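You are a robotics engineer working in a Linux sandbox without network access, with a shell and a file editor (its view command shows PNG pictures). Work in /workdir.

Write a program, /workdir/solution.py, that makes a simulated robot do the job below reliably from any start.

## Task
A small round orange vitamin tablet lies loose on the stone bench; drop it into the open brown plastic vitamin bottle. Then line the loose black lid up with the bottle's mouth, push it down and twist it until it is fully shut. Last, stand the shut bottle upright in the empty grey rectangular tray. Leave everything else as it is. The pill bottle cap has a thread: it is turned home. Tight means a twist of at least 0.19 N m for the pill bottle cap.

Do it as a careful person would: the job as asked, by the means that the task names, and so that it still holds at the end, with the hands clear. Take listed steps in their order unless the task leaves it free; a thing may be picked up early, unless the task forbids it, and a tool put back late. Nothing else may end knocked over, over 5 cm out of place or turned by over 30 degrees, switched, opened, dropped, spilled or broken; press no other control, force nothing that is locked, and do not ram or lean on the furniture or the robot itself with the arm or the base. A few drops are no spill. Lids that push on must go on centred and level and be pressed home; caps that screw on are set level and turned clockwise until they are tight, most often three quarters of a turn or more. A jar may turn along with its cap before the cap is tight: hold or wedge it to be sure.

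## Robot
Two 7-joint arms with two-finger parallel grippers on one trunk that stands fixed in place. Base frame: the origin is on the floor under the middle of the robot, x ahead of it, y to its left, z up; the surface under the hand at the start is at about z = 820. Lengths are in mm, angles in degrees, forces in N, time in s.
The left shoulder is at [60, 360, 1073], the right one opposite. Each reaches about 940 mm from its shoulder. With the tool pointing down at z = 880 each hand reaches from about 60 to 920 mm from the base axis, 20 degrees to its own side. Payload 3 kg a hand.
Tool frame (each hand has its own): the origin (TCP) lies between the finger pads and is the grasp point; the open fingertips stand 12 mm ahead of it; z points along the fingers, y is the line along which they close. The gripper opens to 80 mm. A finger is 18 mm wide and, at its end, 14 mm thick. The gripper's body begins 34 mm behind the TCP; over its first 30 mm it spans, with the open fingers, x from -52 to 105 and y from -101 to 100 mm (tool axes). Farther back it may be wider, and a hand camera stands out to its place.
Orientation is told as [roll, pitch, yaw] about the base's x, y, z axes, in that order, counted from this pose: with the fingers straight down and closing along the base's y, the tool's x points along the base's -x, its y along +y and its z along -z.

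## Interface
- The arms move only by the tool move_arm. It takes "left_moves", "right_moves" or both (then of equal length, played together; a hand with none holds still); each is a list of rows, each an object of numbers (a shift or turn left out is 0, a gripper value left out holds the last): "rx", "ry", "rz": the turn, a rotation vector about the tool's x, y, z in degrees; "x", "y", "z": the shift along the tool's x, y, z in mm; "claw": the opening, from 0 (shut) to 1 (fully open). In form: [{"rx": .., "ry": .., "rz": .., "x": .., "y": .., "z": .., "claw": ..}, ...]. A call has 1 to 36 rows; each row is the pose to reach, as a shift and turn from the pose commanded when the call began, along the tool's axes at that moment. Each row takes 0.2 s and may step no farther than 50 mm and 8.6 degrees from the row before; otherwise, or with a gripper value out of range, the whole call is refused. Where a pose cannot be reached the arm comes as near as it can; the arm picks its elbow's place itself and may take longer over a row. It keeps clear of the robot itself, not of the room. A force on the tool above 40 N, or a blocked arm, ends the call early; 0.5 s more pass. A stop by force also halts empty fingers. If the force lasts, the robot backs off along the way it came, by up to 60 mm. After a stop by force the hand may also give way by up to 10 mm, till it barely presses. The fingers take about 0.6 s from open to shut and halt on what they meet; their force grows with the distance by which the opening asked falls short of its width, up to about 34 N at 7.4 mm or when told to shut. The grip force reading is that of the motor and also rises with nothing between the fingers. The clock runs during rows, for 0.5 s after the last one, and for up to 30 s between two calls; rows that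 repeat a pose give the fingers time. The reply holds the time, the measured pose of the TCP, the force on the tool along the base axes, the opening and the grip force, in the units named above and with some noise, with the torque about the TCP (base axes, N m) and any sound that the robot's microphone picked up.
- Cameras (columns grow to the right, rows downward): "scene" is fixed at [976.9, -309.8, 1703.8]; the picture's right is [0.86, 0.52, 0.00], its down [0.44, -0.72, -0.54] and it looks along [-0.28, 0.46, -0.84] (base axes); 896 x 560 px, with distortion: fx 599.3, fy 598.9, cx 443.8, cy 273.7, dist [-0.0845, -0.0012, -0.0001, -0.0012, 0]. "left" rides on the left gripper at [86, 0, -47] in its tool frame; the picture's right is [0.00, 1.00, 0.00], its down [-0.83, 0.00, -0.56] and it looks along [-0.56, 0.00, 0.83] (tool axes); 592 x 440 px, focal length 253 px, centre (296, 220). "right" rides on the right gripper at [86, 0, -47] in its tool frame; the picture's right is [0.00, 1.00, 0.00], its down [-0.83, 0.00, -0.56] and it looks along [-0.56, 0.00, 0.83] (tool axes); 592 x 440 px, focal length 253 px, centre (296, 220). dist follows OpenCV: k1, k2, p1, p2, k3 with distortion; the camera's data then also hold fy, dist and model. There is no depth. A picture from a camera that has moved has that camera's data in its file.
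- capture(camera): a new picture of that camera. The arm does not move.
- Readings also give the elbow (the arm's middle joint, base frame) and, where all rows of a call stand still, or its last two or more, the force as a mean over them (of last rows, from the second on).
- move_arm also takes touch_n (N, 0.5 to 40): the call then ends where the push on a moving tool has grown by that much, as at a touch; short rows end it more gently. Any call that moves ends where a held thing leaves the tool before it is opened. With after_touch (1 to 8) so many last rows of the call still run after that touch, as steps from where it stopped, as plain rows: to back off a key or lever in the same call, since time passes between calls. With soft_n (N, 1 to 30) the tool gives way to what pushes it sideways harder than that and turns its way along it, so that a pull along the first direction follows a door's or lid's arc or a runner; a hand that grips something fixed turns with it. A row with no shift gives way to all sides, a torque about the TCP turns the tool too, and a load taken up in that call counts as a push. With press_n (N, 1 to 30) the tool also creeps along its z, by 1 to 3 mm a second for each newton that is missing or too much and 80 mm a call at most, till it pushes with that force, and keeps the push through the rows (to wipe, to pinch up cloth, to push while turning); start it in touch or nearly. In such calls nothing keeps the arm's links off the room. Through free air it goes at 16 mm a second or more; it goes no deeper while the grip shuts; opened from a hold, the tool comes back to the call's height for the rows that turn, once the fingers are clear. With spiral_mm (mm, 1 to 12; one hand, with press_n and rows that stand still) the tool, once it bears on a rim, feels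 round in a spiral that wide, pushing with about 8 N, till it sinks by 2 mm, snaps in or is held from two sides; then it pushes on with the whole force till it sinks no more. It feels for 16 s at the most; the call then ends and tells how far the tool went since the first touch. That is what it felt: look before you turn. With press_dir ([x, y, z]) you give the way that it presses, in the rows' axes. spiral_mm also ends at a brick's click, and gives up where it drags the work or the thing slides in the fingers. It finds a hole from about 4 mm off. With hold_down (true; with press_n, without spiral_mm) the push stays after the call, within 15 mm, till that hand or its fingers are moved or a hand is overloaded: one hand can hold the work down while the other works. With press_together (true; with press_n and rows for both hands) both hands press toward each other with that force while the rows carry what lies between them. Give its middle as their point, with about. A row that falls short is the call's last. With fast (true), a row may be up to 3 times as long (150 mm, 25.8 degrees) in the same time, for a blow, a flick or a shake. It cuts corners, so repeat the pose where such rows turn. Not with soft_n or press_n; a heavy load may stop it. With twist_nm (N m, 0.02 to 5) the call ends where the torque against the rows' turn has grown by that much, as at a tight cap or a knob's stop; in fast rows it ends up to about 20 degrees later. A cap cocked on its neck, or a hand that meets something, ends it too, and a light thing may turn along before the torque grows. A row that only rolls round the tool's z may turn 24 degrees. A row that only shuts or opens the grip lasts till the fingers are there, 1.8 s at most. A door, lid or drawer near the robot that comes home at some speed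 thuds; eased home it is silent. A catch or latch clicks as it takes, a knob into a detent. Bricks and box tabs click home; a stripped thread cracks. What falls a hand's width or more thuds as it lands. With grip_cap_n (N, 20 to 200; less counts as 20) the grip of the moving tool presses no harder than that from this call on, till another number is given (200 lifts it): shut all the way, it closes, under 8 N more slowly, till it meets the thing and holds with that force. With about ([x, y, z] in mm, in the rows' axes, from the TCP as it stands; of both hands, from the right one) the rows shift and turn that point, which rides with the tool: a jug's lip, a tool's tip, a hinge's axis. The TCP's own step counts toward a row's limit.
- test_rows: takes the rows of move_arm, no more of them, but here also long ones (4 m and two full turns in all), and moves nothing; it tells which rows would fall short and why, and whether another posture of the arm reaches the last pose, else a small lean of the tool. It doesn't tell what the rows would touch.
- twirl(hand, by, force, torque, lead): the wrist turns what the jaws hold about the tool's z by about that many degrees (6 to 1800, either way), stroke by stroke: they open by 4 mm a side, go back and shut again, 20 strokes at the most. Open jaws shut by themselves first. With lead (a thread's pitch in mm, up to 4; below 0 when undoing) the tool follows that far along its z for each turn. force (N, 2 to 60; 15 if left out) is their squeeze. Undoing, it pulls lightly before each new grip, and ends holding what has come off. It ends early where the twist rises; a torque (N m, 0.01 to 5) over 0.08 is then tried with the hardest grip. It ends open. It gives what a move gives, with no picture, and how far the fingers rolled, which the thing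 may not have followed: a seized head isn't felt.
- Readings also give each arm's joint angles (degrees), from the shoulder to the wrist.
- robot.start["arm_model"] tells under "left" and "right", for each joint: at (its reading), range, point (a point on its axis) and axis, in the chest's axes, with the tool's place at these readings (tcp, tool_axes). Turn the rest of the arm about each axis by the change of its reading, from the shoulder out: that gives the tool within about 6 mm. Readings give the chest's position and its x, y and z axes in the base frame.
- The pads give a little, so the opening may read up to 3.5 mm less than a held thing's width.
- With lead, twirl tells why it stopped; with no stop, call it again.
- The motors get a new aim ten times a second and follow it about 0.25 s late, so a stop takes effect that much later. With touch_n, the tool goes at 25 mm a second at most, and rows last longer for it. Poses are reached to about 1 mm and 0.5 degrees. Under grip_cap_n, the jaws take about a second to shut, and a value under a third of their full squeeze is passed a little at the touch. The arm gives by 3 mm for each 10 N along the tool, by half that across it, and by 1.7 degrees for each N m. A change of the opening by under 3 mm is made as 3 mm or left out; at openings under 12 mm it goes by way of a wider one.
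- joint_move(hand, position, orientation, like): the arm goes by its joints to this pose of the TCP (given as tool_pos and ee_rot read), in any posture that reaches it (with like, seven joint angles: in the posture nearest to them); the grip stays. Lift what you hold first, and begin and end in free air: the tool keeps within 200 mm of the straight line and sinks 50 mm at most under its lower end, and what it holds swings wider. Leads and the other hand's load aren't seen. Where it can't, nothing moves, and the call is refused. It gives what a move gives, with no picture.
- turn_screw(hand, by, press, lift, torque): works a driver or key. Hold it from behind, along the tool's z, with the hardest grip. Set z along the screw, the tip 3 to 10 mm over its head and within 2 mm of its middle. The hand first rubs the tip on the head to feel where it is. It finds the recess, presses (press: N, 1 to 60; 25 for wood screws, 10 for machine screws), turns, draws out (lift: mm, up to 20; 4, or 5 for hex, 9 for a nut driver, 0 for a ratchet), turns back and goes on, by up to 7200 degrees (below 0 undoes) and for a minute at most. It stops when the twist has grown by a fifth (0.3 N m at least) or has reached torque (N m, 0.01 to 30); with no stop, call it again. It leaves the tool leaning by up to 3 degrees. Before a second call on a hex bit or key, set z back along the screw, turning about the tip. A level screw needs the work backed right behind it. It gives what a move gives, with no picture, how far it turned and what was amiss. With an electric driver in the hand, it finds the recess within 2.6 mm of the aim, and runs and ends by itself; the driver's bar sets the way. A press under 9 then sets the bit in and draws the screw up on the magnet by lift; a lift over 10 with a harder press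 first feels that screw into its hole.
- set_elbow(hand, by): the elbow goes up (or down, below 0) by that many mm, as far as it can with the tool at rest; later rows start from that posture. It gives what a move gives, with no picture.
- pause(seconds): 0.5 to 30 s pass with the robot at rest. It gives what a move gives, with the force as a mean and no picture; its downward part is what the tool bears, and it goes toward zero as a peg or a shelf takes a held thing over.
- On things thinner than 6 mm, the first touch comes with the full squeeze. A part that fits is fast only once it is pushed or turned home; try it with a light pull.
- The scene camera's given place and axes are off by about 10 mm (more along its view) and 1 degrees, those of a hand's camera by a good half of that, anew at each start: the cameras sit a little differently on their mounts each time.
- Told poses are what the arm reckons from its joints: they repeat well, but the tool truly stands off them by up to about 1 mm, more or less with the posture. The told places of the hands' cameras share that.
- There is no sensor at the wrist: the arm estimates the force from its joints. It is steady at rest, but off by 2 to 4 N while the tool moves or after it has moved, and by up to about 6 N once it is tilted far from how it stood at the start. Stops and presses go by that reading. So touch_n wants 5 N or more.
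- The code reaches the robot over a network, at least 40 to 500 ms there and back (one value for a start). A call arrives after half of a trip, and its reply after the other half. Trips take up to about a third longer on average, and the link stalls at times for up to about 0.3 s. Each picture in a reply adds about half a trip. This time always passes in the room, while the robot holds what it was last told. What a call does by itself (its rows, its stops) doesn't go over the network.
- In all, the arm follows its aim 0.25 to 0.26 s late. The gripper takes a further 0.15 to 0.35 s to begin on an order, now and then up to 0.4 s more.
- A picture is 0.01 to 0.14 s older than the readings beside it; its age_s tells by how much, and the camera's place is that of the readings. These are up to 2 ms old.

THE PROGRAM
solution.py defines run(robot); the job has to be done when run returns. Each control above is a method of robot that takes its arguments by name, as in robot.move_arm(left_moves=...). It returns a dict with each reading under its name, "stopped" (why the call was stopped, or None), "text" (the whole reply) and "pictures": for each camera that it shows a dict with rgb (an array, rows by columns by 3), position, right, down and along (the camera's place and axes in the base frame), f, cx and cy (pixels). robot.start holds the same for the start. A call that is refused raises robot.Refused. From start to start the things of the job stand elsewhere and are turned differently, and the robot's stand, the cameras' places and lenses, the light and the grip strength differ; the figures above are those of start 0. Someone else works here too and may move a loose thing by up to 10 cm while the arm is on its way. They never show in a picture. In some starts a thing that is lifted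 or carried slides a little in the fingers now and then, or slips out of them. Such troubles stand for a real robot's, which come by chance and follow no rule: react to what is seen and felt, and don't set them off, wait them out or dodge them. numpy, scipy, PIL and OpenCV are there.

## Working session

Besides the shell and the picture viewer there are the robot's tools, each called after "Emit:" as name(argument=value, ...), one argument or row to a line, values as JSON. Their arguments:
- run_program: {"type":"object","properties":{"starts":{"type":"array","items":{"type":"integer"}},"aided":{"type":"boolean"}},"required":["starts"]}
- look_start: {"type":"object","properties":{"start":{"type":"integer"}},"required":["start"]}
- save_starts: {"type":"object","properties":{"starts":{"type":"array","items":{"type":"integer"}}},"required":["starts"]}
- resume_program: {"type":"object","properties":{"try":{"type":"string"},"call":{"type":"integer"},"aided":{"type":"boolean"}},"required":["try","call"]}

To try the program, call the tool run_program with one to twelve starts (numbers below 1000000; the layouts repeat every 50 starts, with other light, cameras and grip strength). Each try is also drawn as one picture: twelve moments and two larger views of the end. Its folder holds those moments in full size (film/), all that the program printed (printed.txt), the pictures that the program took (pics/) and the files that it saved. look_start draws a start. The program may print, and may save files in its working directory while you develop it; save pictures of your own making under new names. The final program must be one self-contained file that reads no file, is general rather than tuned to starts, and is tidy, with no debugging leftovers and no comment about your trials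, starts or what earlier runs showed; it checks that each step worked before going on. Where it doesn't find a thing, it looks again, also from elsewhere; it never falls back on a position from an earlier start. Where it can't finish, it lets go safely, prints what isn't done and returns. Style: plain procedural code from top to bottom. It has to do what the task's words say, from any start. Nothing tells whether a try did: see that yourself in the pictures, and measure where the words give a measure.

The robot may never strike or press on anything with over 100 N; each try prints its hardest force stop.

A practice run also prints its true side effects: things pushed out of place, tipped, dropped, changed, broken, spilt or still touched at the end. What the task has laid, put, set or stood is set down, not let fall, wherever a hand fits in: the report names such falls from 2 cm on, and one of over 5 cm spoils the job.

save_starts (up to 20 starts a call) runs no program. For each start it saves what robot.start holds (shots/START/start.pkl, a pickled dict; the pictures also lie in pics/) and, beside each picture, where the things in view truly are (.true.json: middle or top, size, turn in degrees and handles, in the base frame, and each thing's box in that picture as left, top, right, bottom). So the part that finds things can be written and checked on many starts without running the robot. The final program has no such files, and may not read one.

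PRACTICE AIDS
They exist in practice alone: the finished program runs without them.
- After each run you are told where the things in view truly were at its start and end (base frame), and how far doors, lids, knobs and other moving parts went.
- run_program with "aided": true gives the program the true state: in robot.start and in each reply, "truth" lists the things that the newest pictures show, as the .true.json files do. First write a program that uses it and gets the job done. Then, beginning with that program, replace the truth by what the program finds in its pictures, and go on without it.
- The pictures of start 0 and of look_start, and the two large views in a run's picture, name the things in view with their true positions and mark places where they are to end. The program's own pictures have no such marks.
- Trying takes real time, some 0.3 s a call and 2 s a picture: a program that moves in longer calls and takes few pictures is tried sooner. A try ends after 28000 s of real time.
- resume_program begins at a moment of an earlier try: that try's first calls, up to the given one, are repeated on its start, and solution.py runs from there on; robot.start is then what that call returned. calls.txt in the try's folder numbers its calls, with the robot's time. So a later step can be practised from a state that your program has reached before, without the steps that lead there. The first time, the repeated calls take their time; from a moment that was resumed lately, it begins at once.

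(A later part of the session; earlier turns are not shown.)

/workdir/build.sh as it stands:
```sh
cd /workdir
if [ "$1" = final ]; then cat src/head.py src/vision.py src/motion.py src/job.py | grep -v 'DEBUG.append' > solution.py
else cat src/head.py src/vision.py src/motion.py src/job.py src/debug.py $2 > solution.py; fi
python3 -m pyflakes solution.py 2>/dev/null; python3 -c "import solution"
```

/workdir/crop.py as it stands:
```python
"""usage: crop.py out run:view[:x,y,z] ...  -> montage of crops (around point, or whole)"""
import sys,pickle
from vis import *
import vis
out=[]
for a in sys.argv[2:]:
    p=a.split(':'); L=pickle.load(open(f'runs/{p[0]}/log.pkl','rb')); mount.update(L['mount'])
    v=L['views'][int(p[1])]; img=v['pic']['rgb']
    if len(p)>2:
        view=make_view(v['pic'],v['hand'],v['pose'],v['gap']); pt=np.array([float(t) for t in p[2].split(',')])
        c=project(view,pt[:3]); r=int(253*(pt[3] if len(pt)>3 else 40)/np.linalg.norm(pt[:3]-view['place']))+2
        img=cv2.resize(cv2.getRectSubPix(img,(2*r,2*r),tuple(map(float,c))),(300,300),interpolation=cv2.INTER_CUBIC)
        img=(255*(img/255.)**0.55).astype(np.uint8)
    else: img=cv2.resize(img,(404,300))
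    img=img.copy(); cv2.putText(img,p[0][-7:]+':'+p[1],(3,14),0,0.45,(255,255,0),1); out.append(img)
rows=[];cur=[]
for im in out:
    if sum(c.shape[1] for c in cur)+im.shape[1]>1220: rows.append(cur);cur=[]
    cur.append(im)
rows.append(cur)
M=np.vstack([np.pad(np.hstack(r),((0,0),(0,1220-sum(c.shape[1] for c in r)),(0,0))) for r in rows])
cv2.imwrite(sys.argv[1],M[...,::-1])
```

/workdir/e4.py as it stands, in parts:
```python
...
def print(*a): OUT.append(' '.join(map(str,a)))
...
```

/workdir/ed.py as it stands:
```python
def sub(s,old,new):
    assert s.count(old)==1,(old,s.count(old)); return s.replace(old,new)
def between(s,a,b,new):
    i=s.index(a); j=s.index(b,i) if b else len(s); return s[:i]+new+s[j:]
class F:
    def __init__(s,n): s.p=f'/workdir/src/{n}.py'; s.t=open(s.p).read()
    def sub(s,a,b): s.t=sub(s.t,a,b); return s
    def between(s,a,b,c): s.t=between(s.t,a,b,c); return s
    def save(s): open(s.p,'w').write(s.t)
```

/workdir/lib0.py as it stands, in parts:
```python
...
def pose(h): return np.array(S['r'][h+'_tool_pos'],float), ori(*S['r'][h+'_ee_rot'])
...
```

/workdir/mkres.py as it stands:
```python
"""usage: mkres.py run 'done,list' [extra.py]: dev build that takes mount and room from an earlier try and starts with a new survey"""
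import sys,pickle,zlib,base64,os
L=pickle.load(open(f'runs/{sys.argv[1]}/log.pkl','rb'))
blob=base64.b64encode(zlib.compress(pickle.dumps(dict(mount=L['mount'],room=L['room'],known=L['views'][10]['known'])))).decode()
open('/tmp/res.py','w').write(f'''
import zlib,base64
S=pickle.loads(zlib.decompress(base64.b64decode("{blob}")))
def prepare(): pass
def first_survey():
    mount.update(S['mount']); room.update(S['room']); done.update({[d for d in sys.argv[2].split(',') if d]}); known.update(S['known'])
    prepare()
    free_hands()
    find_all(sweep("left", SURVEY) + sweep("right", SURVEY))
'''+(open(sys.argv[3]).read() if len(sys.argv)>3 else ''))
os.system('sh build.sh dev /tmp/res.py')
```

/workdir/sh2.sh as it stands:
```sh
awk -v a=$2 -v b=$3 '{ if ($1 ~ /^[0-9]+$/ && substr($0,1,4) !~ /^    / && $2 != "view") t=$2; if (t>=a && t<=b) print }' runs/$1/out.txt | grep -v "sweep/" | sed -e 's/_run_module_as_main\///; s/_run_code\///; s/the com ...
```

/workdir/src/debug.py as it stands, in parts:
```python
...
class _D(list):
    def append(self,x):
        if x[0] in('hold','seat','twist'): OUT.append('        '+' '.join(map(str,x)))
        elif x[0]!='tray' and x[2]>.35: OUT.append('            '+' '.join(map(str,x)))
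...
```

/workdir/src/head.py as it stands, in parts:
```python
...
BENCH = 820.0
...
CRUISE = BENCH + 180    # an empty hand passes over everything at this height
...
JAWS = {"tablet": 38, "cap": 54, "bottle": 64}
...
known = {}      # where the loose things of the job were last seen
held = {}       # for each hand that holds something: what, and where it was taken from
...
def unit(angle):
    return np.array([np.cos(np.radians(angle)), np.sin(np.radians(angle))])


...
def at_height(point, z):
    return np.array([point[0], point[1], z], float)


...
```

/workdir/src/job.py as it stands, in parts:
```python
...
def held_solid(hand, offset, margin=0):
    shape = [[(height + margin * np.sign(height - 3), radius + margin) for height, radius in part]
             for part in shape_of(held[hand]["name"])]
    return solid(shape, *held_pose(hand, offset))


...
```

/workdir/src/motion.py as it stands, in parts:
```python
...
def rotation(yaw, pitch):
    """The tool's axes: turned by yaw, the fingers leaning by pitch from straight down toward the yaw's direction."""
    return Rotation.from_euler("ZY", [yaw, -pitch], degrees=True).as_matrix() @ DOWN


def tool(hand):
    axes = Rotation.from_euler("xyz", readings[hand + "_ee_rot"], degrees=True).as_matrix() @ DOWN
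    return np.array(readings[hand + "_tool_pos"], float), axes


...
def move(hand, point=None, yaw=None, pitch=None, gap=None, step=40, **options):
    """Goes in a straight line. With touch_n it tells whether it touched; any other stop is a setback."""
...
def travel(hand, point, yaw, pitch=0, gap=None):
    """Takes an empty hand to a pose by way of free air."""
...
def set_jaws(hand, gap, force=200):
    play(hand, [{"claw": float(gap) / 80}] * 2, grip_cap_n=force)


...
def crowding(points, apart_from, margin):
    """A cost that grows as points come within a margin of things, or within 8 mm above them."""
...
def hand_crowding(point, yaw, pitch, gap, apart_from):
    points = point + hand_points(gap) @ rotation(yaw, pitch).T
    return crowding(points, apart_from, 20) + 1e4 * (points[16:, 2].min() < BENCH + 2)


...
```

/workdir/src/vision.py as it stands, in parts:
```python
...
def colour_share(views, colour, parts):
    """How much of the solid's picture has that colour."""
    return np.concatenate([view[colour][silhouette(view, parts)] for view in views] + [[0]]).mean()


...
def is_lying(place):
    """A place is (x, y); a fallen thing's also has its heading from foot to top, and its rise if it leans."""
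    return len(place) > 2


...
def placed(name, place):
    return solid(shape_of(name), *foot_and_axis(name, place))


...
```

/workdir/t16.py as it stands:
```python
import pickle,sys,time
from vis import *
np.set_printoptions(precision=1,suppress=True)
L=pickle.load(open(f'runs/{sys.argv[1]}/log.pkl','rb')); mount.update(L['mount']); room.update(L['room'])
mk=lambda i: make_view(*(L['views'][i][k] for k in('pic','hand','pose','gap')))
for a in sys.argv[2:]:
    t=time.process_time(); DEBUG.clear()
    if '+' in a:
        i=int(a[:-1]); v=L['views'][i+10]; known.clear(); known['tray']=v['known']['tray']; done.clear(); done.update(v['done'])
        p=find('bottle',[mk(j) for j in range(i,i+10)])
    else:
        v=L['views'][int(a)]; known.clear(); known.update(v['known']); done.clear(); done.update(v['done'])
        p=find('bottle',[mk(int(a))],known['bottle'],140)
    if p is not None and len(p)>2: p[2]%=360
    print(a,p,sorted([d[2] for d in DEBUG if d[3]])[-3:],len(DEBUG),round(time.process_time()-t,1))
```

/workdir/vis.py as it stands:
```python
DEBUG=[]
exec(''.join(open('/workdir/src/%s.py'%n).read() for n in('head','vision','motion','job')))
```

```bash
cd /workdir && cat > t18.py <<'E'
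import pickle,sys,glob,numpy as np
def load(d):
    g={'DEBUG':[]}; exec(''.join(open(f'/workdir/{d}/%s.py'%n).read() for n in('head','vision','motion','job')),g); return g
A,B=load('src_bak3'),load('src')
np.set_printoptions(precision=2,suppress=True)
for r in sys.argv[1:]:
    L=pickle.load(open(r+'/log.pkl','rb')); out=[]
    for i,v in enumerate(L['views']):
        if 'over_mouth' not in v['tag']: continue
        res=[]
        for g in (A,B):
            g['mount'].update(L['mount']); g['room'].update(L['room'])
            for k in('known','done','held'): g[k].clear(); g[k].update(pickle.loads(pickle.dumps(v[k])))
            h=v['hand']; g['tool']=lambda hand: v['pose']
            view=g['make_view'](v['pic'],h,v['pose'],v['gap']); g['mask_out'](view,np.vstack(g['held_solid'](h,v['held'][h]['offset'],1.5)))
            g['look']=lambda hand: view
            if 'check_hold' in v['tag']: g['check_hold'](h); res.append(g['held'][h]['offset'])
            else: res.append(g['find']('bottle',[view],v['known']['bottle'],140))
        out.append(v['held'][h]['name'][0]+str(res[1]-res[0] if res[0] is not None and res[1] is not None and len(res[0])==len(res[1]) else res))
    print(r[-8:],*out)
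E
python3 t18.py runs/026_*
cat > /tmp/extra.py <<'E'
def prepare():
    b=np.array([688.5,348.]); h=115.5; d=unit(h); n=unit(h-90); y=h-180
    known['bottle']=b
    for k in ('cap','tablet'): known.pop(k,None)
    for _ in range(4):
        try:
            travel('left',at_height(b,CRUISE),y,0,60)
            move('left',at_height(b,902),step=15,touch_n=10)
            set_jaws('left',0)
            move('left',at_height(b,930),step=15)
            break
        except Setback as e: print(e); set_jaws('left',60)
    move('left',at_height(b+115*d,930),y,52,step=15)
    move('left',at_height(b+115*d,880),y,52,step=3,touch_n=6)
    set_jaws('left',60)
    move('left',at_height(b+115*d,CRUISE),y,52,step=15)
E
python3 mkres.py 026_start110 "tablet in,cap on,cap tight" /tmp/extra.py
```

```text
start100 t[-0.  0.  0.  0.] t[-0.  0.] c[ 0.01 -0.   -0.01  0.03] c[0.01 0.  ]
start104 t[ 0.02 -0.   -0.02  0.03] t[-0. -0.] c[-0.   -0.    0.   -0.01] c[-0.   -0.01]
start108 t[ 0.04  0.   -0.04  0.06] t[-0. -0.] c[ 0.01  0.   -0.01  0.02] c[-0.01  0.  ]
start109 t[-0.02 -0.    0.02 -0.03] t[-0.01  0.01] c[ 0. -0. -0.  0.] c[-0.01  0.  ]
start110 t[-0.16 -0.01  0.13 -0.17] t[ 0.   -0.01] c[ 0.02  0.   -0.03  0.05] c[ 0. -0.]
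start111 t[ 0.12  0.01 -0.1   0.15] t[-0. -0.] c[ 0.02  0.   -0.02  0.05] c[-0.01 -0.  ]
start112 t[ 0.01 -0.   -0.01  0.  ] t[ 0. -0.] c[ 0.02 -0.   -0.02  0.04] c[ 0.01 -0.  ]
start113 t[ 0.02 -0.   -0.02  0.02] t[-0.01  0.01] t[ 0. -0. -0.  0.] t[ 0.01 -0.01] t[ 0.  0. -0.  0.] t[-0.01  0.01] t[ 0.06 -0.   -0.06  0.1 ] t[ 0.01 -0.01] t[ 0.02 -0.   -0.02  0.03] t[-0.   -0.01] t[ 0.09 -0.   -0.09  0.11] t[-0.01  0.01] t[ 0.03  0.   -0.03  0.03] t[-0.01  0.01] c[ 0.    0.   -0.    0.01] c[-0.  0.]
start114 t[ 0.06  0.   -0.05  0.07] t[0. 0.] c[ 0.02  0.   -0.02  0.04] c[0.01 0.02]
start115 t[-0.02  0.    0.02 -0.04] t[ 0. -0.] t[ 0.  0. -0.  0.] t[0. 0.] t[ 0.04 -0.   -0.03  0.05] t[0. 0.] t[ 0.12 -0.02 -0.09  0.14] t[0.03 0.01] t[-0.04  0.    0.03 -0.06] t[-0.01 -0.  ] t[-0.02  0.    0.02 -0.04] t[0.01 0.  ] t[-0.01  0.    0.01 -0.02] t[0. 0.] t[ 0.29 -0.09 -0.22  0.31] t[0.01 0.01] t[-0.01  0.    0.01 -0.02] t[0.01 0.01] t[-0. -0.  0. -0.] t[0.01 0.  ] t[ 0.28 -0.03 -0.22  0.33] t[-0.01 -0.  ] t[ 0.03 -0.   -0.02  0.04] t[0. 0.] t[ 0.04 -0.   -0.03  0.05] t[0. 0.] t[-0.04  0.01  0.03 -0.06] t[0.01 0.  ]
start116 t[-0.01  0.    0.01 -0.01] t[-0.01  0.  ] c[ 0.02  0.   -0.03  0.06] c[-0.01 -0.04]
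start117 t[-0.05  0.    0.05 -0.09] t[0. 0.] c[ 0.01  0.   -0.01  0.02] c[ 0.01 -0.  ]
```

Emit:
resume_program(
  try="026_start110",
  call=132,
)

```text
start 110: the program ran to its end; ended at 619 s after 203 calls; force stops 0; side effects: none; picture: runs/032_start110/film.png
truly, at the start (base frame, mm): chewable tablet middle [574.0, -243.0, 823.0], turned -26.0 degrees; pill bottle middle [757.0, 10.0, 860.0], turned -115.0 degrees; unit2 drawer3 in tray top [689.0, 348.0, 824.0], turned 26.0 degrees; pill bottle cap middle [680.0, 80.0, 828.0], turned 90.0 degrees; drawer tray middle [689.0, 348.0, 837.0], turned 26.0 degrees
truly, at the end (base frame, mm): pill bottle middle [655.0, 334.0, 864.0], turned 87.0 degrees; unit2 drawer3 in tray top [655.0, 333.0, 824.0], turned 30.0 degrees; pill bottle cap middle [655.0, 334.0, 899.0], turned 127.0 degrees; drawer tray middle [655.0, 333.0, 837.0], turned 30.0 degrees
truly, parts that move: lipstick drawer slides from 0 (shut) to 390 (open) mm: 0 at the start, 0 to 0 on the way, 0 at the end; ultrasonic start button slides from 0 (shut) to 3 (open) mm: -0 at the start, -0 to -0 on the way, -0 at the end; hand care drawer slides from 0 (shut) to 390 (open) mm: 0 at the start, 0 to 0 on the way, 0 at the end; wax heat dial turns from 0 (shut) to 160 (open) degrees: 0 at the start, 0 to 0 on the way, 0 at the end; cosmetics fridge door turns from 0 (shut) to 110 (open) degrees: 0 at the start, 0 to 0 on the way, 0 at the end; face care drawer slides from 0 (shut) to 390 (open) mm: 0 at the start, 0 to 0 on the way, 0 at the end; steamer switch turns from -10 (shut) to 10 (open) degrees: -10 at the start, -10 to -10 on the way, -10 at the end
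307 Setback: the bottle is not where it was
362 Setback: the bottle is not where it was
416 Setback: the bottle is not where it was
486 ['stopped in row 16 (left hand): the held thing left the tool; the commanded pose is now the measured one']
486 Setback: the bottle slipped out of the fingers
618 The shut bottle stands in the tray with the tablet in it.
```

```bash
cd /workdir && sh sh2.sh 032_start110 0 900 120 | grep -v "park/\| view " | awk '!/^            bottle/ || $0!=p {print} {p=$0}' | cut -c1-110 | awk '/^            bottle/{if(++n>3) next} !/^            bottle/{n=0} {print}' | head -140;  python3 crop.py v/a.png 032_start110:0:660,430,850,90 032_start110:2:660,430,850,90 032_start110:10
```

```text
  1  235.2 first_survey/prepare/travel l [688.9, 348.4, 998.3] [-64.  -0.] w60.0 g0.2 q[ -1  18   2 105  -1  5
  2  240.0 first_survey/prepare l [688.5, 348.3, 902.4] [-64.  -0.] w60.0 g0.0 q[ -1  26   2 110  -2  45 -62] 
  3  242.1 first_survey/prepare/set_jaws l [688.6, 348.3, 902.6] [-64.  -0.] w36.6 g28.8 q[ -1  26   2 110  -2
  4  243.5 first_survey/prepare l [688.8, 347.2, 929.6] [-64.  -0.] w36.6 g29.2 q[ -1  23   2 109  -2  48 -62]
  5  246.1 first_survey/prepare l [639.1, 452.4, 930.8] [-65.  52.] w36.6 g28.8 q[ -37   21   17  120   61   5
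  6  250.2 first_survey/prepare l [639.8, 451.3, 886.3] [-65.  52.] w36.6 g29.4 q[ -36   26   17  119   62   5
  7  251.7 first_survey/prepare/set_jaws l [639.3, 452.2, 886.4] [-65.  52.] w59.5 g0.1 q[ -36   26   17  119 
  8  254.3 first_survey/prepare l [638.4, 450.8, 999.8] [-65.  52.] w59.5 g0.1 q[ -37   13   17  120   59   60
  9  256.6 first_survey/free_hands/withdraw l [639.1, 451.2, 1009.4] [-65.  -0.] w59.5 g0.0 q[-20  10  12 115 
        find tray in 10 -> [688.  350.  115.5]
            bottle [651.7 424.2 474.2  34.4] 0.6 0.56 4 [652. 421. 482.  49.]
            bottle [651.7 424.2 114.2  34.4] 0.6 0.56 4 [652. 421. 122.  49.]
            bottle [651.7 424.2 474.2  34.4] 0.61 0.56 4 [651. 420. 479.  49.]
        find bottle in 10 -> [651.7 424.2 474.2  34.4]
 33  303.2 tip_up/home_in/travel l [647.3, 434.3, 999.7] [-66.  -0.] w63.7 g0.0 q[-19  12  12 114  -3  54 -71]
 34  304.3 tip_up/home_in/travel l [647.6, 434.2, 994.2] [-66.   0.] w63.7 g0.1 q[-19  12  12 115  -3  53 -71]
            bottle [651.5 426.3 474.7  38.7] 0.78 0.11 1 [653. 424. 472.  47.]
            bottle [651.5 426.3 834.9  38.7] 0.81 0.11 1 [654. 422. 833.  47.]
            bottle [651.5 426.3 474.7  38.7] 0.78 0.11 1 [653. 422. 472.  46.]
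        find bottle in 1 -> [651.5 426.3 834.9  38.7]
 36  307.1 tip_up/home_in/travel l [646.5, 436.5, 942.6] [-66.  -0.] w63.7 g0.1 q[-18  17  11 117  -5  47 -70]
        find bottle in 1 -> None
>>> Setback: the bottle is not where it was
 38  309.7 free_hands/withdraw/back_off l [646.9, 436.8, 987.6] [-66.  -0.] w63.7 g0.0 q[-19  13  12 115  -4  
 39  311.1 free_hands/withdraw l [646.4, 435.9, 1047.9] [-66.  -0.] w63.7 g0.1 q[-19   9  12 111  -2  60 -71] 
        find tray in 10 -> [688.  350.  115.5]
            bottle [652.7 415.5 308.2 120.3] 0.48 0.57 4 [652. 415. 315. 116.]
            bottle [651.2 423.9 476.7  41.4] 0.58 0.56 4 [653. 417. 487.  55.]
            bottle [651.2 423.9 116.7  41.4] 0.58 0.56 4 [653. 417. 127.  55.]
        find bottle in 10 -> [651.7 424.2 474.4  34.7]
 63  358.0 tip_up/home_in/travel l [647.7, 435.2, 999.7] [-66.  -0.] w63.7 g0.2 q[-19  12  12 114  -3  54 -71]
 64  359.1 tip_up/home_in/travel l [646.6, 434.5, 995.1] [-65.  -0.] w63.7 g0.1 q[-19  12  12 115  -3  54 -70]
            bottle [651.8 426.  834.8  39.2] 0.76 0.12 1 [654. 422. 834.  48.]
            bottle [651.7 426.2 474.9  38.7] 0.79 0.11 1 [653. 422. 473.  47.]
            bottle [652.1 425.8 474.4  39.9] 0.54 0.12 1 [654. 420. 472.  48.]
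        find bottle in 1 -> [651.7 426.2 474.9  38.7]
 66  361.9 tip_up/home_in/travel l [647.4, 435.3, 942.8] [-66.  -0.] w63.7 g0.1 q[-18  17  12 117  -5  46 -70]
        find bottle in 1 -> None
>>> Setback: the bottle is not where it was
 68  364.5 free_hands/withdraw/back_off l [647.2, 435.3, 988.0] [-66.   0.] w63.7 g0.0 q[-19  13  12 115  -3  
 69  365.9 free_hands/withdraw l [647.3, 435.5, 1048.0] [-66.   0.] w63.7 g0.0 q[-19   9  12 111  -2  60 -72] 
        find tray in 10 -> [688. 350. 117.]
            bottle [651.6 424.  474.2  34.6] 0.6 0.56 4 [653. 423. 475.  31.]
            bottle [651.6 424.  114.2  34.6] 0.6 0.56 4 [653. 423. 115.  31.]
            bottle [651.3 421.6 299.  133.5] 0.53 0.56 4 [652. 416. 315. 115.]
        find bottle in 10 -> [651.6 424.  474.2  34.6]
 93  412.2 tip_up/home_in/travel l [647.3, 434.7, 999.7] [-66.   0.] w63.7 g0.0 q[-19  12  12 114  -3  54 -71]
 94  413.4 tip_up/home_in/travel l [647.1, 434.1, 994.4] [-66.  -0.] w63.7 g0.0 q[-19  12  12 115  -4  53 -71]
            bottle [651.7 426.2 474.8  38.6] 0.79 0.11 1 [653. 423. 473.  49.]
            bottle [651.7 426.3 474.8  38.6] 0.78 0.11 1 [654. 421. 473.  45.]
            bottle [651.7 426.3 474.8  38.6] 0.79 0.11 1 [652. 422. 469.  45.]
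        find bottle in 1 -> [651.7 426.3 474.8  38.6]
 96  416.0 tip_up/home_in/travel l [646.6, 436.0, 943.6] [-66.   0.] w63.7 g0.2 q[-19  16  12 117  -4  47 -70]
        find bottle in 1 -> None
>>> Setback: the bottle is not where it was
 98  418.7 free_hands/withdraw/back_off l [646.7, 436.3, 988.5] [-66.   0.] w63.7 g0.1 q[-19  13  12 115  -3  
 99  420.1 free_hands/withdraw l [646.8, 436.1, 1048.5] [-66.   0.] w63.7 g0.1 q[-19   9  12 111  -2  60 -72] 
        find tray in 10 -> [688.  350.  115.5]
            bottle [651.7 424.1 474.1  34.7] 0.59 0.56 4 [652. 420. 481.  49.]
            bottle [651.7 424.1 114.1  34.7] 0.59 0.56 4 [652. 420. 121.  49.]
            bottle [651.4 421.6 479.4  47.5] 0.52 0.56 4 [652. 418. 487.  53.]
        find bottle in 10 -> [651.7 424.1 474.1  34.7]
123  467.3 tip_up/home_in/travel l [647.2, 434.5, 1000.0] [114.   0.] w63.7 g0.1 q[-28  12  22 114  -6  54 111
124  468.5 tip_up/home_in/travel l [647.1, 434.7, 995.2] [114.   0.] w63.7 g0.1 q[-28  13  22 115  -6  54 111]
            bottle [650.6 427.7 473.5] 0.4 0.65 1 [650. 428. 475.]
            bottle [650.6 427.7 833.5] 0.4 0.65 1 [650. 428. 835.]
            bottle [649.8 427.6 477.5] 0.43 0.64 1 [650. 428. 474.]
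        find bottle in 1 -> [652.  424.7 476.2  41.7]
126  471.2 tip_up/home_in/travel l [647.7, 433.7, 944.2] [114.   0.] w63.7 g0.0 q[-30  18  23 117  -9  47 113]
            bottle [651.3 425.7 472.5  27.4] 0.53 0.6 1 [652. 425. 475.  40.]
            bottle [651.3 425.7 832.5  27.4] 0.53 0.6 1 [652. 425. 835.  40.]
            bottle [653.3 423.  836.8  34.7] 0.63 0.56 1 [653. 422. 836.  46.]
        find bottle in 1 -> [653.3 423.  476.7  34.7]
128  474.1 stand_in_tray/tip_up/close_on l [651.6, 425.3, 908.8] [114.  14.] w63.7 g0.0 q[  7  22 -11 113 -11 
129  476.5 stand_in_tray/tip_up/close_on l [648.5, 433.4, 873.2] [114.  14.] w63.7 g0.1 q[  7  26 -12 114 -11 
130  479.1 close_on/grasp/set_jaws l [648.5, 433.3, 873.3] [114.  14.] w41.4 g17.5 q[  7  26 -12 114 -11  46 1
131  482.1 stand_in_tray/tip_up l [648.4, 433.1, 891.1] [114.  14.] w41.4 g17.4 q[  7  24 -12 114 -11  48 118]
132  486.0 stand_in_tray/tip_up l [633.0, 316.5, 890.6] [-0.  7.] w21.4 g0.2 q[-10  18  14 127  -9  29  11] ['
>>> Setback: the bottle slipped out of the fingers
133  487.5 free_hands/withdraw/set_jaws l [632.9, 316.4, 890.5] [-0.  7.] w46.6 g0.0 q[-10  18  14 127  -9  29
134  489.1 free_hands/withdraw/back_off l [627.8, 316.2, 935.1] [-0.  7.] w46.6 g0.0 q[-10  12  15 128  -6  34
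135  490.4 free_hands/withdraw l [627.0, 316.4, 995.3] [-0.  7.] w46.6 g0.1 q[-11   6  16 126  -3  42   6] 
        find tray in 10 -> [654. 332. 120.]
            bottle [656.  296.4  13. ] 0.52 0.36 6 [657. 296.  13.]
            bottle [656.  296.3  13. ] 0.52 0.36 6 [657. 296.  15.]
            bottle [656.  296.4 373. ] 0.53 0.36 6 [657. 296. 374.]
        find bottle in 10 -> [656.  296.4 373. ]
159  539.0 tip_up/home_in/travel l [666.7, 299.8, 999.3] [-167.    0.] w64.0 g0.1 q[  -3   15    9  110   -3  
160  540.4 tip_up/home_in/travel l [665.3, 298.8, 958.2] [-167.   -0.] w64.0 g0.0 q[  -3   18    9  113   -4  
            bottle [656.2 296.7 372.3] 0.61 0.29 1 [652. 295. 374.]
            bottle [656.2 296.7 372.3] 0.6 0.29 1 [651. 295. 372.]
            bottle [656.2 296.7 372.3] 0.6 0.29 1 [650. 294. 374.]
        find bottle in 1 -> [656.2 296.7 372.3]
162  543.2 tip_up/home_in/travel l [666.2, 299.3, 903.9] [-167.    0.] w64.0 g0.1 q[  -3   23    9  114   -5  
            bottle [656.3 296.5 373. ] 0.56 0.24 1 [647. 294. 374.]
            bottle [656.4 296.5 373. ] 0.55 0.24 1 [648. 293. 375.]
            bottle [656.4 296.4 373.2] 0.54 0.24 1 [648. 293. 375.]
        find bottle in 1 -> [656.3 296.5 373. ]
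164  545.9 stand_in_tray/tip_up/close_on l [668.2, 299.4, 881.7] [-167.    4.] w64.0 g0.0 q[  -4   27   10  11
165  548.2 stand_in_tray/tip_up/close_on l [666.4, 298.4, 846.0] [-167.    4.] w64.0 g0.1 q[  -3   30    9  11
166  550.7 close_on/grasp/set_jaws l [666.5, 298.4, 846.2] [-167.    4.] w41.4 g16.8 q[  -3   30    9  111   -
167  552.4 stand_in_tray/tip_up l [666.7, 298.9, 887.6] [-167.    4.] w41.4 g17.3 q[  -4   26   10  111   -4  
168  558.9 stand_in_tray/tip_up l [623.0, 68.0, 888.4] [-317.    0.] w41.4 g17.0 q[ 46  29 -20 108  14  44  62
169  562.0 stand_in_tray/tip_up l [622.6, 69.2, 887.9] [ 42. -81.] w41.4 g16.7 q[  8  62   3  65  56 112  44] 
170  563.4 tip_up/set_down/carry l [622.6, 69.1, 881.8] [ 42. -81.] w41.4 g17.1 q[  8  63   3  64  56 112  44]
171  565.3 tip_up/set_down/carry l [622.9, 69.0, 877.6] [ 42. -81.] w41.4 g17.1 q[  8  64   3  64  56 112  44]
172  566.8 set_down/let_go/set_jaws l [622.9, 69.0, 877.6] [ 42. -81.] w51.4 g0.0 q[  8  64   3  64  56 112  4
173  568.4 tip_up/set_down/let_go l [622.9, 69.1, 872.7] [ 42. -81.] w51.4 g0.0 q[  8  64   3  63  56 112  44]
174  570.0 set_down/let_go/set_jaws l [622.9, 69.2, 872.6] [ 42. -81.] w64.3 g0.1 q[  8  64   3  63  55 112  4
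175  571.7 set_down/withdraw/back_off l [673.1, 116.4, 883.3] [ 42. -81.] w64.3 g0.1 q[  3  84   6  28  56 124
176  573.1 tip_up/set_down/withdraw l [668.9, 118.0, 944.0] [ 42. -81.] w64.3 g0.1 q[  2  69   5  46  56 122  
177  576.9 tip_up/set_down/withdraw l [668.9, 117.8, 1009.6] [17. -0.] w64.3 g0.2 q[ 36  22 -16  98   8  60  3
178  579.1 stand_in_tray/look_into_tray/travel l [582.2, 335.5, 1040.3] [-2.  0.] w80.0 g0.1 q[ 26  -3 -23 126
        find tray in 1 -> [654. 332. 120.]
180  582.6 pick/home_in/travel l [624.4, 69.5, 999.3] [-15.  -0.] w64.0 g0.0 q[ 38  19 -12 104   5  58   9] 
181  583.8 pick/home_in/travel l [624.2, 70.3, 994.4] [-15.   0.] w64.0 g0.1 q[ 38  19 -12 105   5  56   9] 
            bottle [625.3  71.5] 0.73 0.19 1 [624.  70.]
            bottle [625.3  71.5] 0.73 0.19 1 [614.  76.]
            bottle [625.3  71.5] 0.73 0.19 1 [630.  72.]
        find bottle in 1 -> [625.3  71.5]
183  585.7 pick/home_in/travel l [625.1, 71.8, 939.2] [-15.  -0.] w64.0 g0.0 q[ 38  24 -12 107   6  50   9] 
            bottle [624.9  71.7] 0.74 0.23 1 [625.  71.]
            bottle [624.9  71.7] 0.74 0.23 1 [610.  76.]
            bottle [624.9  71.8] 0.74 0.23 1 [630.  72.]
        find bottle in 1 -> [624.9  71.7]
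185  588.9 stand_in_tray/pick/close_on l [625.3, 71.7, 898.2] [-15.   0.] w64.0 g0.0 q[ 37  27 -11 108   7  46
186  591.5 close_on/grasp/set_jaws l [625.3, 71.7, 898.3] [-15.   0.] w37.0 g17.4 q[ 37  27 -11 108   7  46   
187  592.9 stand_in_tray/carry_low/carry l [625.4, 71.8, 913.3] [-15.   0.] w37.0 g17.6 q[ 37  26 -11 108   6 
188  594.6 stand_in_tray/carry_low/carry l [633.9, 147.6, 913.0] [-15.   0.] w37.0 g17.3 q[ 32  22 -12 113   7
189  596.0 stand_in_tray/carry l [633.9, 147.7, 905.4] [-15.   0.] w37.0 g17.7 q[ 32  23 -12 114   7  44   0] 
190  597.7 stand_in_tray/carry l [633.9, 147.0, 956.8] [-15.  -0.] w37.0 g17.7 q[ 32  19 -12 112   5  50   2] 
191  600.3 stand_in_tray/carry l [654.0, 331.9, 958.0] [-15.  -0.] w37.0 g17.6 q[ 22  16 -20 116   7  49 -17] 
        find tray in 1 -> [654. 334. 120.]
193  604.1 stand_in_tray/set_down/carry l [655.3, 333.1, 910.5] [-15.   0.] w37.0 g17.1 q[ 20  21 -18 117  10 
194  606.4 stand_in_tray/set_down/carry l [654.9, 334.1, 902.3] [-15.   0.] w37.0 g17.0 q[ 20  22 -18 117  10 
195  607.9 set_down/let_go/set_jaws l [654.9, 334.1, 902.3] [-15.   0.] w46.9 g0.0 q[ 20  22 -18 117  10  42 -
196  609.5 stand_in_tray/set_down/let_go l [654.8, 334.5, 897.6] [-15.  -0.] w46.9 g0.0 q[ 20  22 -18 117  10 
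197  611.0 set_down/let_go/set_jaws l [654.7, 334.5, 897.6] [-15.  -0.] w63.8 g0.2 q[ 20  22 -18 117  10  42 -
198  612.6 set_down/withdraw/back_off l [654.4, 334.2, 942.4] [-15.  -0.] w63.8 g0.1 q[ 21  18 -19 116   8  47
199  613.9 stand_in_tray/set_down/withdraw l [653.9, 334.4, 1002.3] [-15.   0.] w63.8 g0.0 q[ 21  12 -20 114  
```

View /workdir/v/a.png

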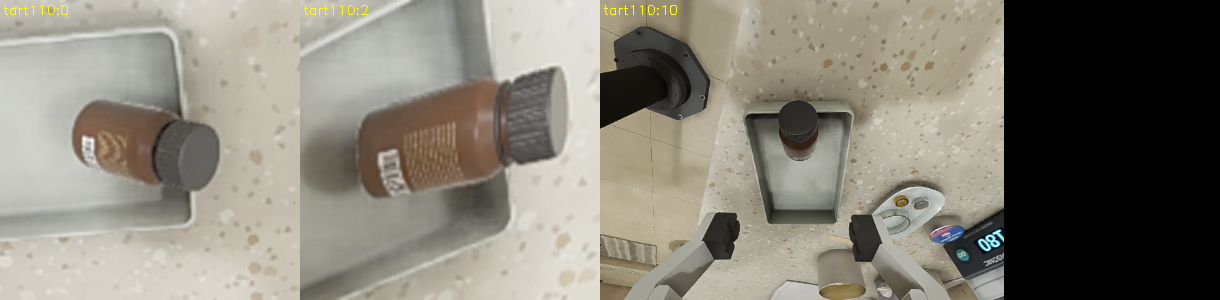

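```bash
cd /workdir && python3 - <<'E'
from ed import F
f=F('vision')
f.sub('''    return [result.x for result in sorted(better, key=lambda result: result.fun * (1 - 0.04 * len(result.x)))[:8]]
''','''    better.sort(key=lambda result: result.fun * (1 - 0.04 * len(result.x)))
    return [near] * is_lying(near) + [result.x for result in better[:8]]
''')
f.sub('''        if colour_share(some, colour, placed(name, guess)) < least_colour / 2:
''','''        needs = 0 if guess is near and is_leaning(near) else least_colour  # seen end on, the cap hides the body
        if not some or colour_share(some, colour, placed(name, guess)) < needs / 2:
''')
f.sub("placed(name, found)) > least_colour:","placed(name, found)) >= needs:")
f.sub("if len(found) == 4 and","if is_leaning(found) and")
f.sub('''def foot_and_axis''','''def is_leaning(place):
    return len(place) > 3


def foot_and_axis''').save()
f=F('job')
f.sub("len(place) == 4","is_leaning(place)")
f.between('''    swing = np.linalg.norm(np.vstack(held_solid''','''    for pose in corners:''','''    load = (np.vstack(held_solid(hand, held[hand]["offset"]))[::9] - tool(hand)[0]) @ tool(hand)[1]
    z = min(BENCH + np.linalg.norm(load, axis=1).max() + np.array((12, 25, 50, 75, 100)), key=lambda z: z + sum(
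        hand_crowding(at_height(pose, z), *pose[2:], JAWS[name], [])
        + crowding(at_height(pose, z) + load @ rotation(*pose[2:]).T, [], 15) for pose in way))
''').sub("corners[1], 10)","corners[1], 16)").save()
E
cat > /tmp/p.py <<'E'
import re
s=open('/workdir/t16.py').read().replace("sorted([d[2] for d in DEBUG if d[3]])[-3:]","sorted([(float(d[2]),len(d[1])) for d in DEBUG if d[3]])[-3:]")
open('/workdir/t16.py','w').write(s)
E
python3 /tmp/p.py; python3 t16.py 032_start110 11 23; python3 t16.py 027_start110 1+ 12 13;  python3 mkres.py 026_start110 "tablet in,cap on,cap tight"
```

```text
11 [651.3 426.8 114.2  38.7] [(0.12, 3), (0.13, 3), (0.71, 4)] 9 0.6
23 [651.4 426.8 114.4  38.4] [(0.11, 3), (0.12, 3), (0.69, 4)] 9 0.6
1+ [741.6 307.9] [(0.33, 3), (0.53, 2), (0.53, 2)] 15 1.2
12 [741.8 308.4] [(0.49, 2), (0.5, 2), (0.51, 2)] 4 0.2
13 [741.9 308.5] [(0.19, 2), (0.54, 2), (0.55, 2)] 4 0.2
```

Emit:
resume_program(
  try="032_start110",
  call=141,
)

```text
start 110: the program ran to its end; ended at 535 s after 157 calls; force stops 0; side effects: none; picture: runs/033_start110/film.png
truly, at the start (base frame, mm): chewable tablet middle [574.0, -243.0, 823.0], turned -26.0 degrees; pill bottle middle [757.0, 10.0, 860.0], turned -115.0 degrees; unit2 drawer3 in tray top [689.0, 348.0, 824.0], turned 26.0 degrees; pill bottle cap middle [680.0, 80.0, 828.0], turned 90.0 degrees; drawer tray middle [689.0, 348.0, 837.0], turned 26.0 degrees
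truly, at the end (base frame, mm): pill bottle middle [697.0, 356.0, 864.0], turned 86.0 degrees; unit2 drawer3 in tray top [696.0, 355.0, 824.0], turned 30.0 degrees; pill bottle cap middle [697.0, 356.0, 899.0], turned 125.0 degrees; drawer tray middle [696.0, 355.0, 837.0], turned 30.0 degrees
truly, parts that move: lipstick drawer slides from 0 (shut) to 390 (open) mm: 0 at the start, 0 to 0 on the way, 0 at the end; ultrasonic start button slides from 0 (shut) to 3 (open) mm: -0 at the start, -0 to -0 on the way, -0 at the end; hand care drawer slides from 0 (shut) to 390 (open) mm: 0 at the start, 0 to 0 on the way, 0 at the end; wax heat dial turns from 0 (shut) to 160 (open) degrees: 0 at the start, 0 to 0 on the way, 0 at the end; cosmetics fridge door turns from 0 (shut) to 110 (open) degrees: 0 at the start, 0 to 0 on the way, 0 at the end; face care drawer slides from 0 (shut) to 390 (open) mm: 0 at the start, 0 to 0 on the way, 0 at the end; steamer switch turns from -10 (shut) to 10 (open) degrees: -10 at the start, -10 to -10 on the way, -10 at the end
355 The bottle has slid in the fingers: taking a new hold.
381 ['stopped in row 5 (left hand): the held thing left the tool; the commanded pose is now the measured one']
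381 Setback: the bottle slipped out of the fingers
489 The bottle has slid in the fingers: taking a new hold.
535 The shut bottle stands in the tray with the tablet in it.
```

```bash
cd /workdir && sh sh2.sh 033_start110 300 500 160 | grep -v "park/\| view \|^            bottle\|let_go\|withdraw" | sed 's/q\[[^]]*\]//' | cut -c1-120
```

```text
 24  303.8 tip_up/home_in/travel l [647.5, 434.6, 1000.2] [-66.  -0.] w63.7 g0.2  
 25  305.0 tip_up/home_in/travel l [647.0, 434.6, 993.4] [-66.  -0.] w63.7 g0.0  
        find bottle in 1 -> [651.8 426.2 474.8  38.6]
 27  307.8 tip_up/home_in/travel l [647.2, 436.5, 943.3] [-66.  -0.] w63.7 g0.1  
        find bottle in 1 -> [651.5 426.9 474.1  38.6]
 29  309.9 stand_in_tray/tip_up/close_on l [646.0, 438.4, 911.7] [-66.   4.] w63.7 g0.0  
 30  312.3 stand_in_tray/tip_up/close_on l [646.7, 437.3, 875.5] [-66.   4.] w63.7 g0.1  
 31  314.8 close_on/grasp/set_jaws l [646.7, 437.3, 875.7] [-66.   4.] w41.4 g17.4  
 32  316.5 stand_in_tray/tip_up l [647.2, 437.2, 930.1] [-66.   4.] w41.4 g16.6  
 33  320.7 stand_in_tray/tip_up l [624.4, 208.6, 929.6] [55. -0.] w41.4 g16.8  
 34  322.8 stand_in_tray/tip_up l [623.0, 209.8, 929.4] [ 55. -46.] w41.4 g16.7  
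 35  325.6 tip_up/set_down/carry l [623.5, 209.1, 884.6] [ 55. -46.] w41.4 g17.0  
 36  327.4 tip_up/set_down/carry l [623.5, 208.7, 880.5] [ 55. -46.] w41.4 g16.5  ["stopped in row 5 (left hand): the fo
 43  339.5 stand_in_tray/look_into_tray/travel l [617.6, 351.0, 1040.2] [-1. -0.] w80.0 g0.1  
        find tray in 1 -> [688.  348.  115.5]
 45  342.4 pick/home_in/travel l [624.7, 209.8, 1000.3] [-8. -0.] w64.0 g0.1  
 46  343.5 pick/home_in/travel l [623.8, 209.5, 993.5] [-8. -0.] w64.0 g0.1  
        find bottle in 1 -> [621.3 206.8]
 48  345.4 pick/home_in/travel l [621.6, 206.9, 939.9] [-8.  0.] w64.0 g0.0  
        find bottle in 1 -> [621.  206.8]
 50  348.6 stand_in_tray/pick/close_on l [621.9, 207.1, 897.7] [-8. -0.] w64.0 g0.0  
 51  351.3 close_on/grasp/set_jaws l [621.7, 207.0, 897.8] [-8. -0.] w36.8 g18.1  
 52  352.7 stand_in_tray/carry_low/carry l [621.5, 206.9, 913.2] [-8. -0.] w36.8 g17.2  
 53  354.0 stand_in_tray/carry_low/carry l [628.7, 220.9, 913.0] [-8. -0.] w36.2 g14.9  
 54  355.4 stand_in_tray/carry l [628.6, 220.7, 912.9] [-8.  0.] w36.2 g15.2  ["stopped in row 3 (left hand): the force 
>>> The bottle has slid in the fingers: taking a new hold.
 55  356.7 stand_in_tray/set_down/carry l [629.0, 221.3, 912.6] [-8. -0.] w36.2 g15.3  ["stopped in row 3 (left hand): t
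 56  358.1 stand_in_tray/set_down/carry l [629.2, 221.0, 912.6] [-8.  0.] w36.2 g15.3  ["stopped in row 3 (left hand): t
 62  367.3 stand_in_tray/look_into_tray/travel l [618.1, 350.0, 1040.2] [-1.  0.] w80.0 g0.0  
        find tray in 1 -> [688.  350.  115.5]
 64  370.2 pick/home_in/travel l [629.0, 220.3, 998.9] [-7. -0.] w64.0 g0.0  
 65  371.3 pick/home_in/travel l [628.1, 221.9, 994.1] [-8. -0.] w64.0 g0.0  
        find bottle in 1 -> [626.1 219.7]
 67  373.2 pick/home_in/travel l [626.3, 219.2, 939.3] [-7. -0.] w64.0 g0.1  
        find bottle in 1 -> [626.2 219.6]
 69  376.4 stand_in_tray/pick/close_on l [626.7, 219.9, 898.0] [-7. -0.] w64.0 g0.0  
 70  379.2 close_on/grasp/set_jaws l [626.7, 220.0, 898.1] [-7.  0.] w36.5 g17.7  
 71  381.1 stand_in_tray/carry l [626.3, 220.2, 957.9] [-7.  0.] w24.5 g0.1  ['stopped in row 5 (left hand): the held th
>>> Setback: the bottle slipped out of the fingers
        find tray in 10 -> [694. 356. 120.]
        find bottle in 10 -> [625.9  83.3 331.7]
 96  427.9 tip_up/home_in/travel r [634.6, 78.5, 1000.5] [152.   0.] w64.0 g0.1  
 97  429.3 tip_up/home_in/travel r [634.5, 79.1, 953.6] [152.   0.] w64.0 g0.0  
        find bottle in 1 -> [625.6  84.5 331.3]
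 99  431.4 tip_up/home_in/travel r [634.6, 79.0, 899.5] [152.   0.] w64.0 g0.0  
        find bottle in 1 -> [625.8  84.2 331.2]
101  433.4 stand_in_tray/tip_up/close_on r [636.6, 78.0, 877.3] [152.   4.] w64.0 g0.1  
102  435.8 stand_in_tray/tip_up/close_on r [635.0, 79.4, 842.5] [152.   4.] w64.0 g0.1  
103  438.2 close_on/grasp/set_jaws r [635.0, 79.3, 842.4] [152.   4.] w41.4 g17.2  
104  439.9 stand_in_tray/tip_up r [634.7, 79.7, 888.3] [152.   4.] w41.4 g17.3  
105  446.1 stand_in_tray/tip_up r [623.0, 70.7, 887.7] [312.  -0.] w41.4 g16.7  
106  449.2 stand_in_tray/tip_up r [623.0, 71.1, 889.1] [-48. -81.] w41.4 g16.9  
107  450.6 tip_up/set_down/carry r [623.7, 71.1, 881.4] [-48. -81.] w41.4 g17.2  
108  452.9 tip_up/set_down/carry r [622.9, 71.5, 873.3] [-48. -81.] w41.4 g16.9  ["stopped in row 7 (right hand): the fo
116  470.2 stand_in_tray/look_into_tray/travel l [624.6, 356.2, 1039.8] [-0.  0.] w80.0 g0.1  
        find tray in 1 -> [694. 354. 120.]
118  473.9 pick/home_in/travel l [622.2, 70.1, 1001.3] [-14.   0.] w63.0 g0.1  
119  475.0 pick/home_in/travel l [624.2, 71.2, 994.4] [-14.  -0.] w63.0 g0.0  
        find bottle in 1 -> [625.5  68.1]
121  477.0 pick/home_in/travel l [625.6, 68.0, 939.5] [-14.  -0.] w63.0 g0.1  
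        find bottle in 1 -> [625.5  68. ]
123  480.2 stand_in_tray/pick/close_on l [625.0, 67.9, 897.8] [-14.  -0.] w63.0 g0.1  
124  483.1 close_on/grasp/set_jaws l [624.9, 68.0, 897.7] [-14.  -0.] w37.1 g17.2  
125  485.2 stand_in_tray/carry_low/carry l [625.3, 68.0, 913.2] [-14.  -0.] w36.0 g16.7  
126  487.3 stand_in_tray/carry_low/carry l [656.0, 197.6, 913.1] [-14.   0.] w36.0 g16.9  
127  488.6 stand_in_tray/carry l [657.2, 197.8, 913.3] [-14.   0.] w36.0 g16.6  ["stopped in row 3 (left hand): the forc
>>> The bottle has slid in the fingers: taking a new hold.
128  489.9 stand_in_tray/set_down/carry l [656.7, 197.9, 913.2] [-14.   0.] w36.0 g17.3  ["stopped in row 3 (left hand):
129  491.3 stand_in_tray/set_down/carry l [657.0, 198.0, 913.2] [-14.   0.] w36.0 g16.9  ["stopped in row 3 (left hand):
```

```bash
cd /workdir && sh build.sh && cp -r src src_bak4
```

```text
(no output)
```

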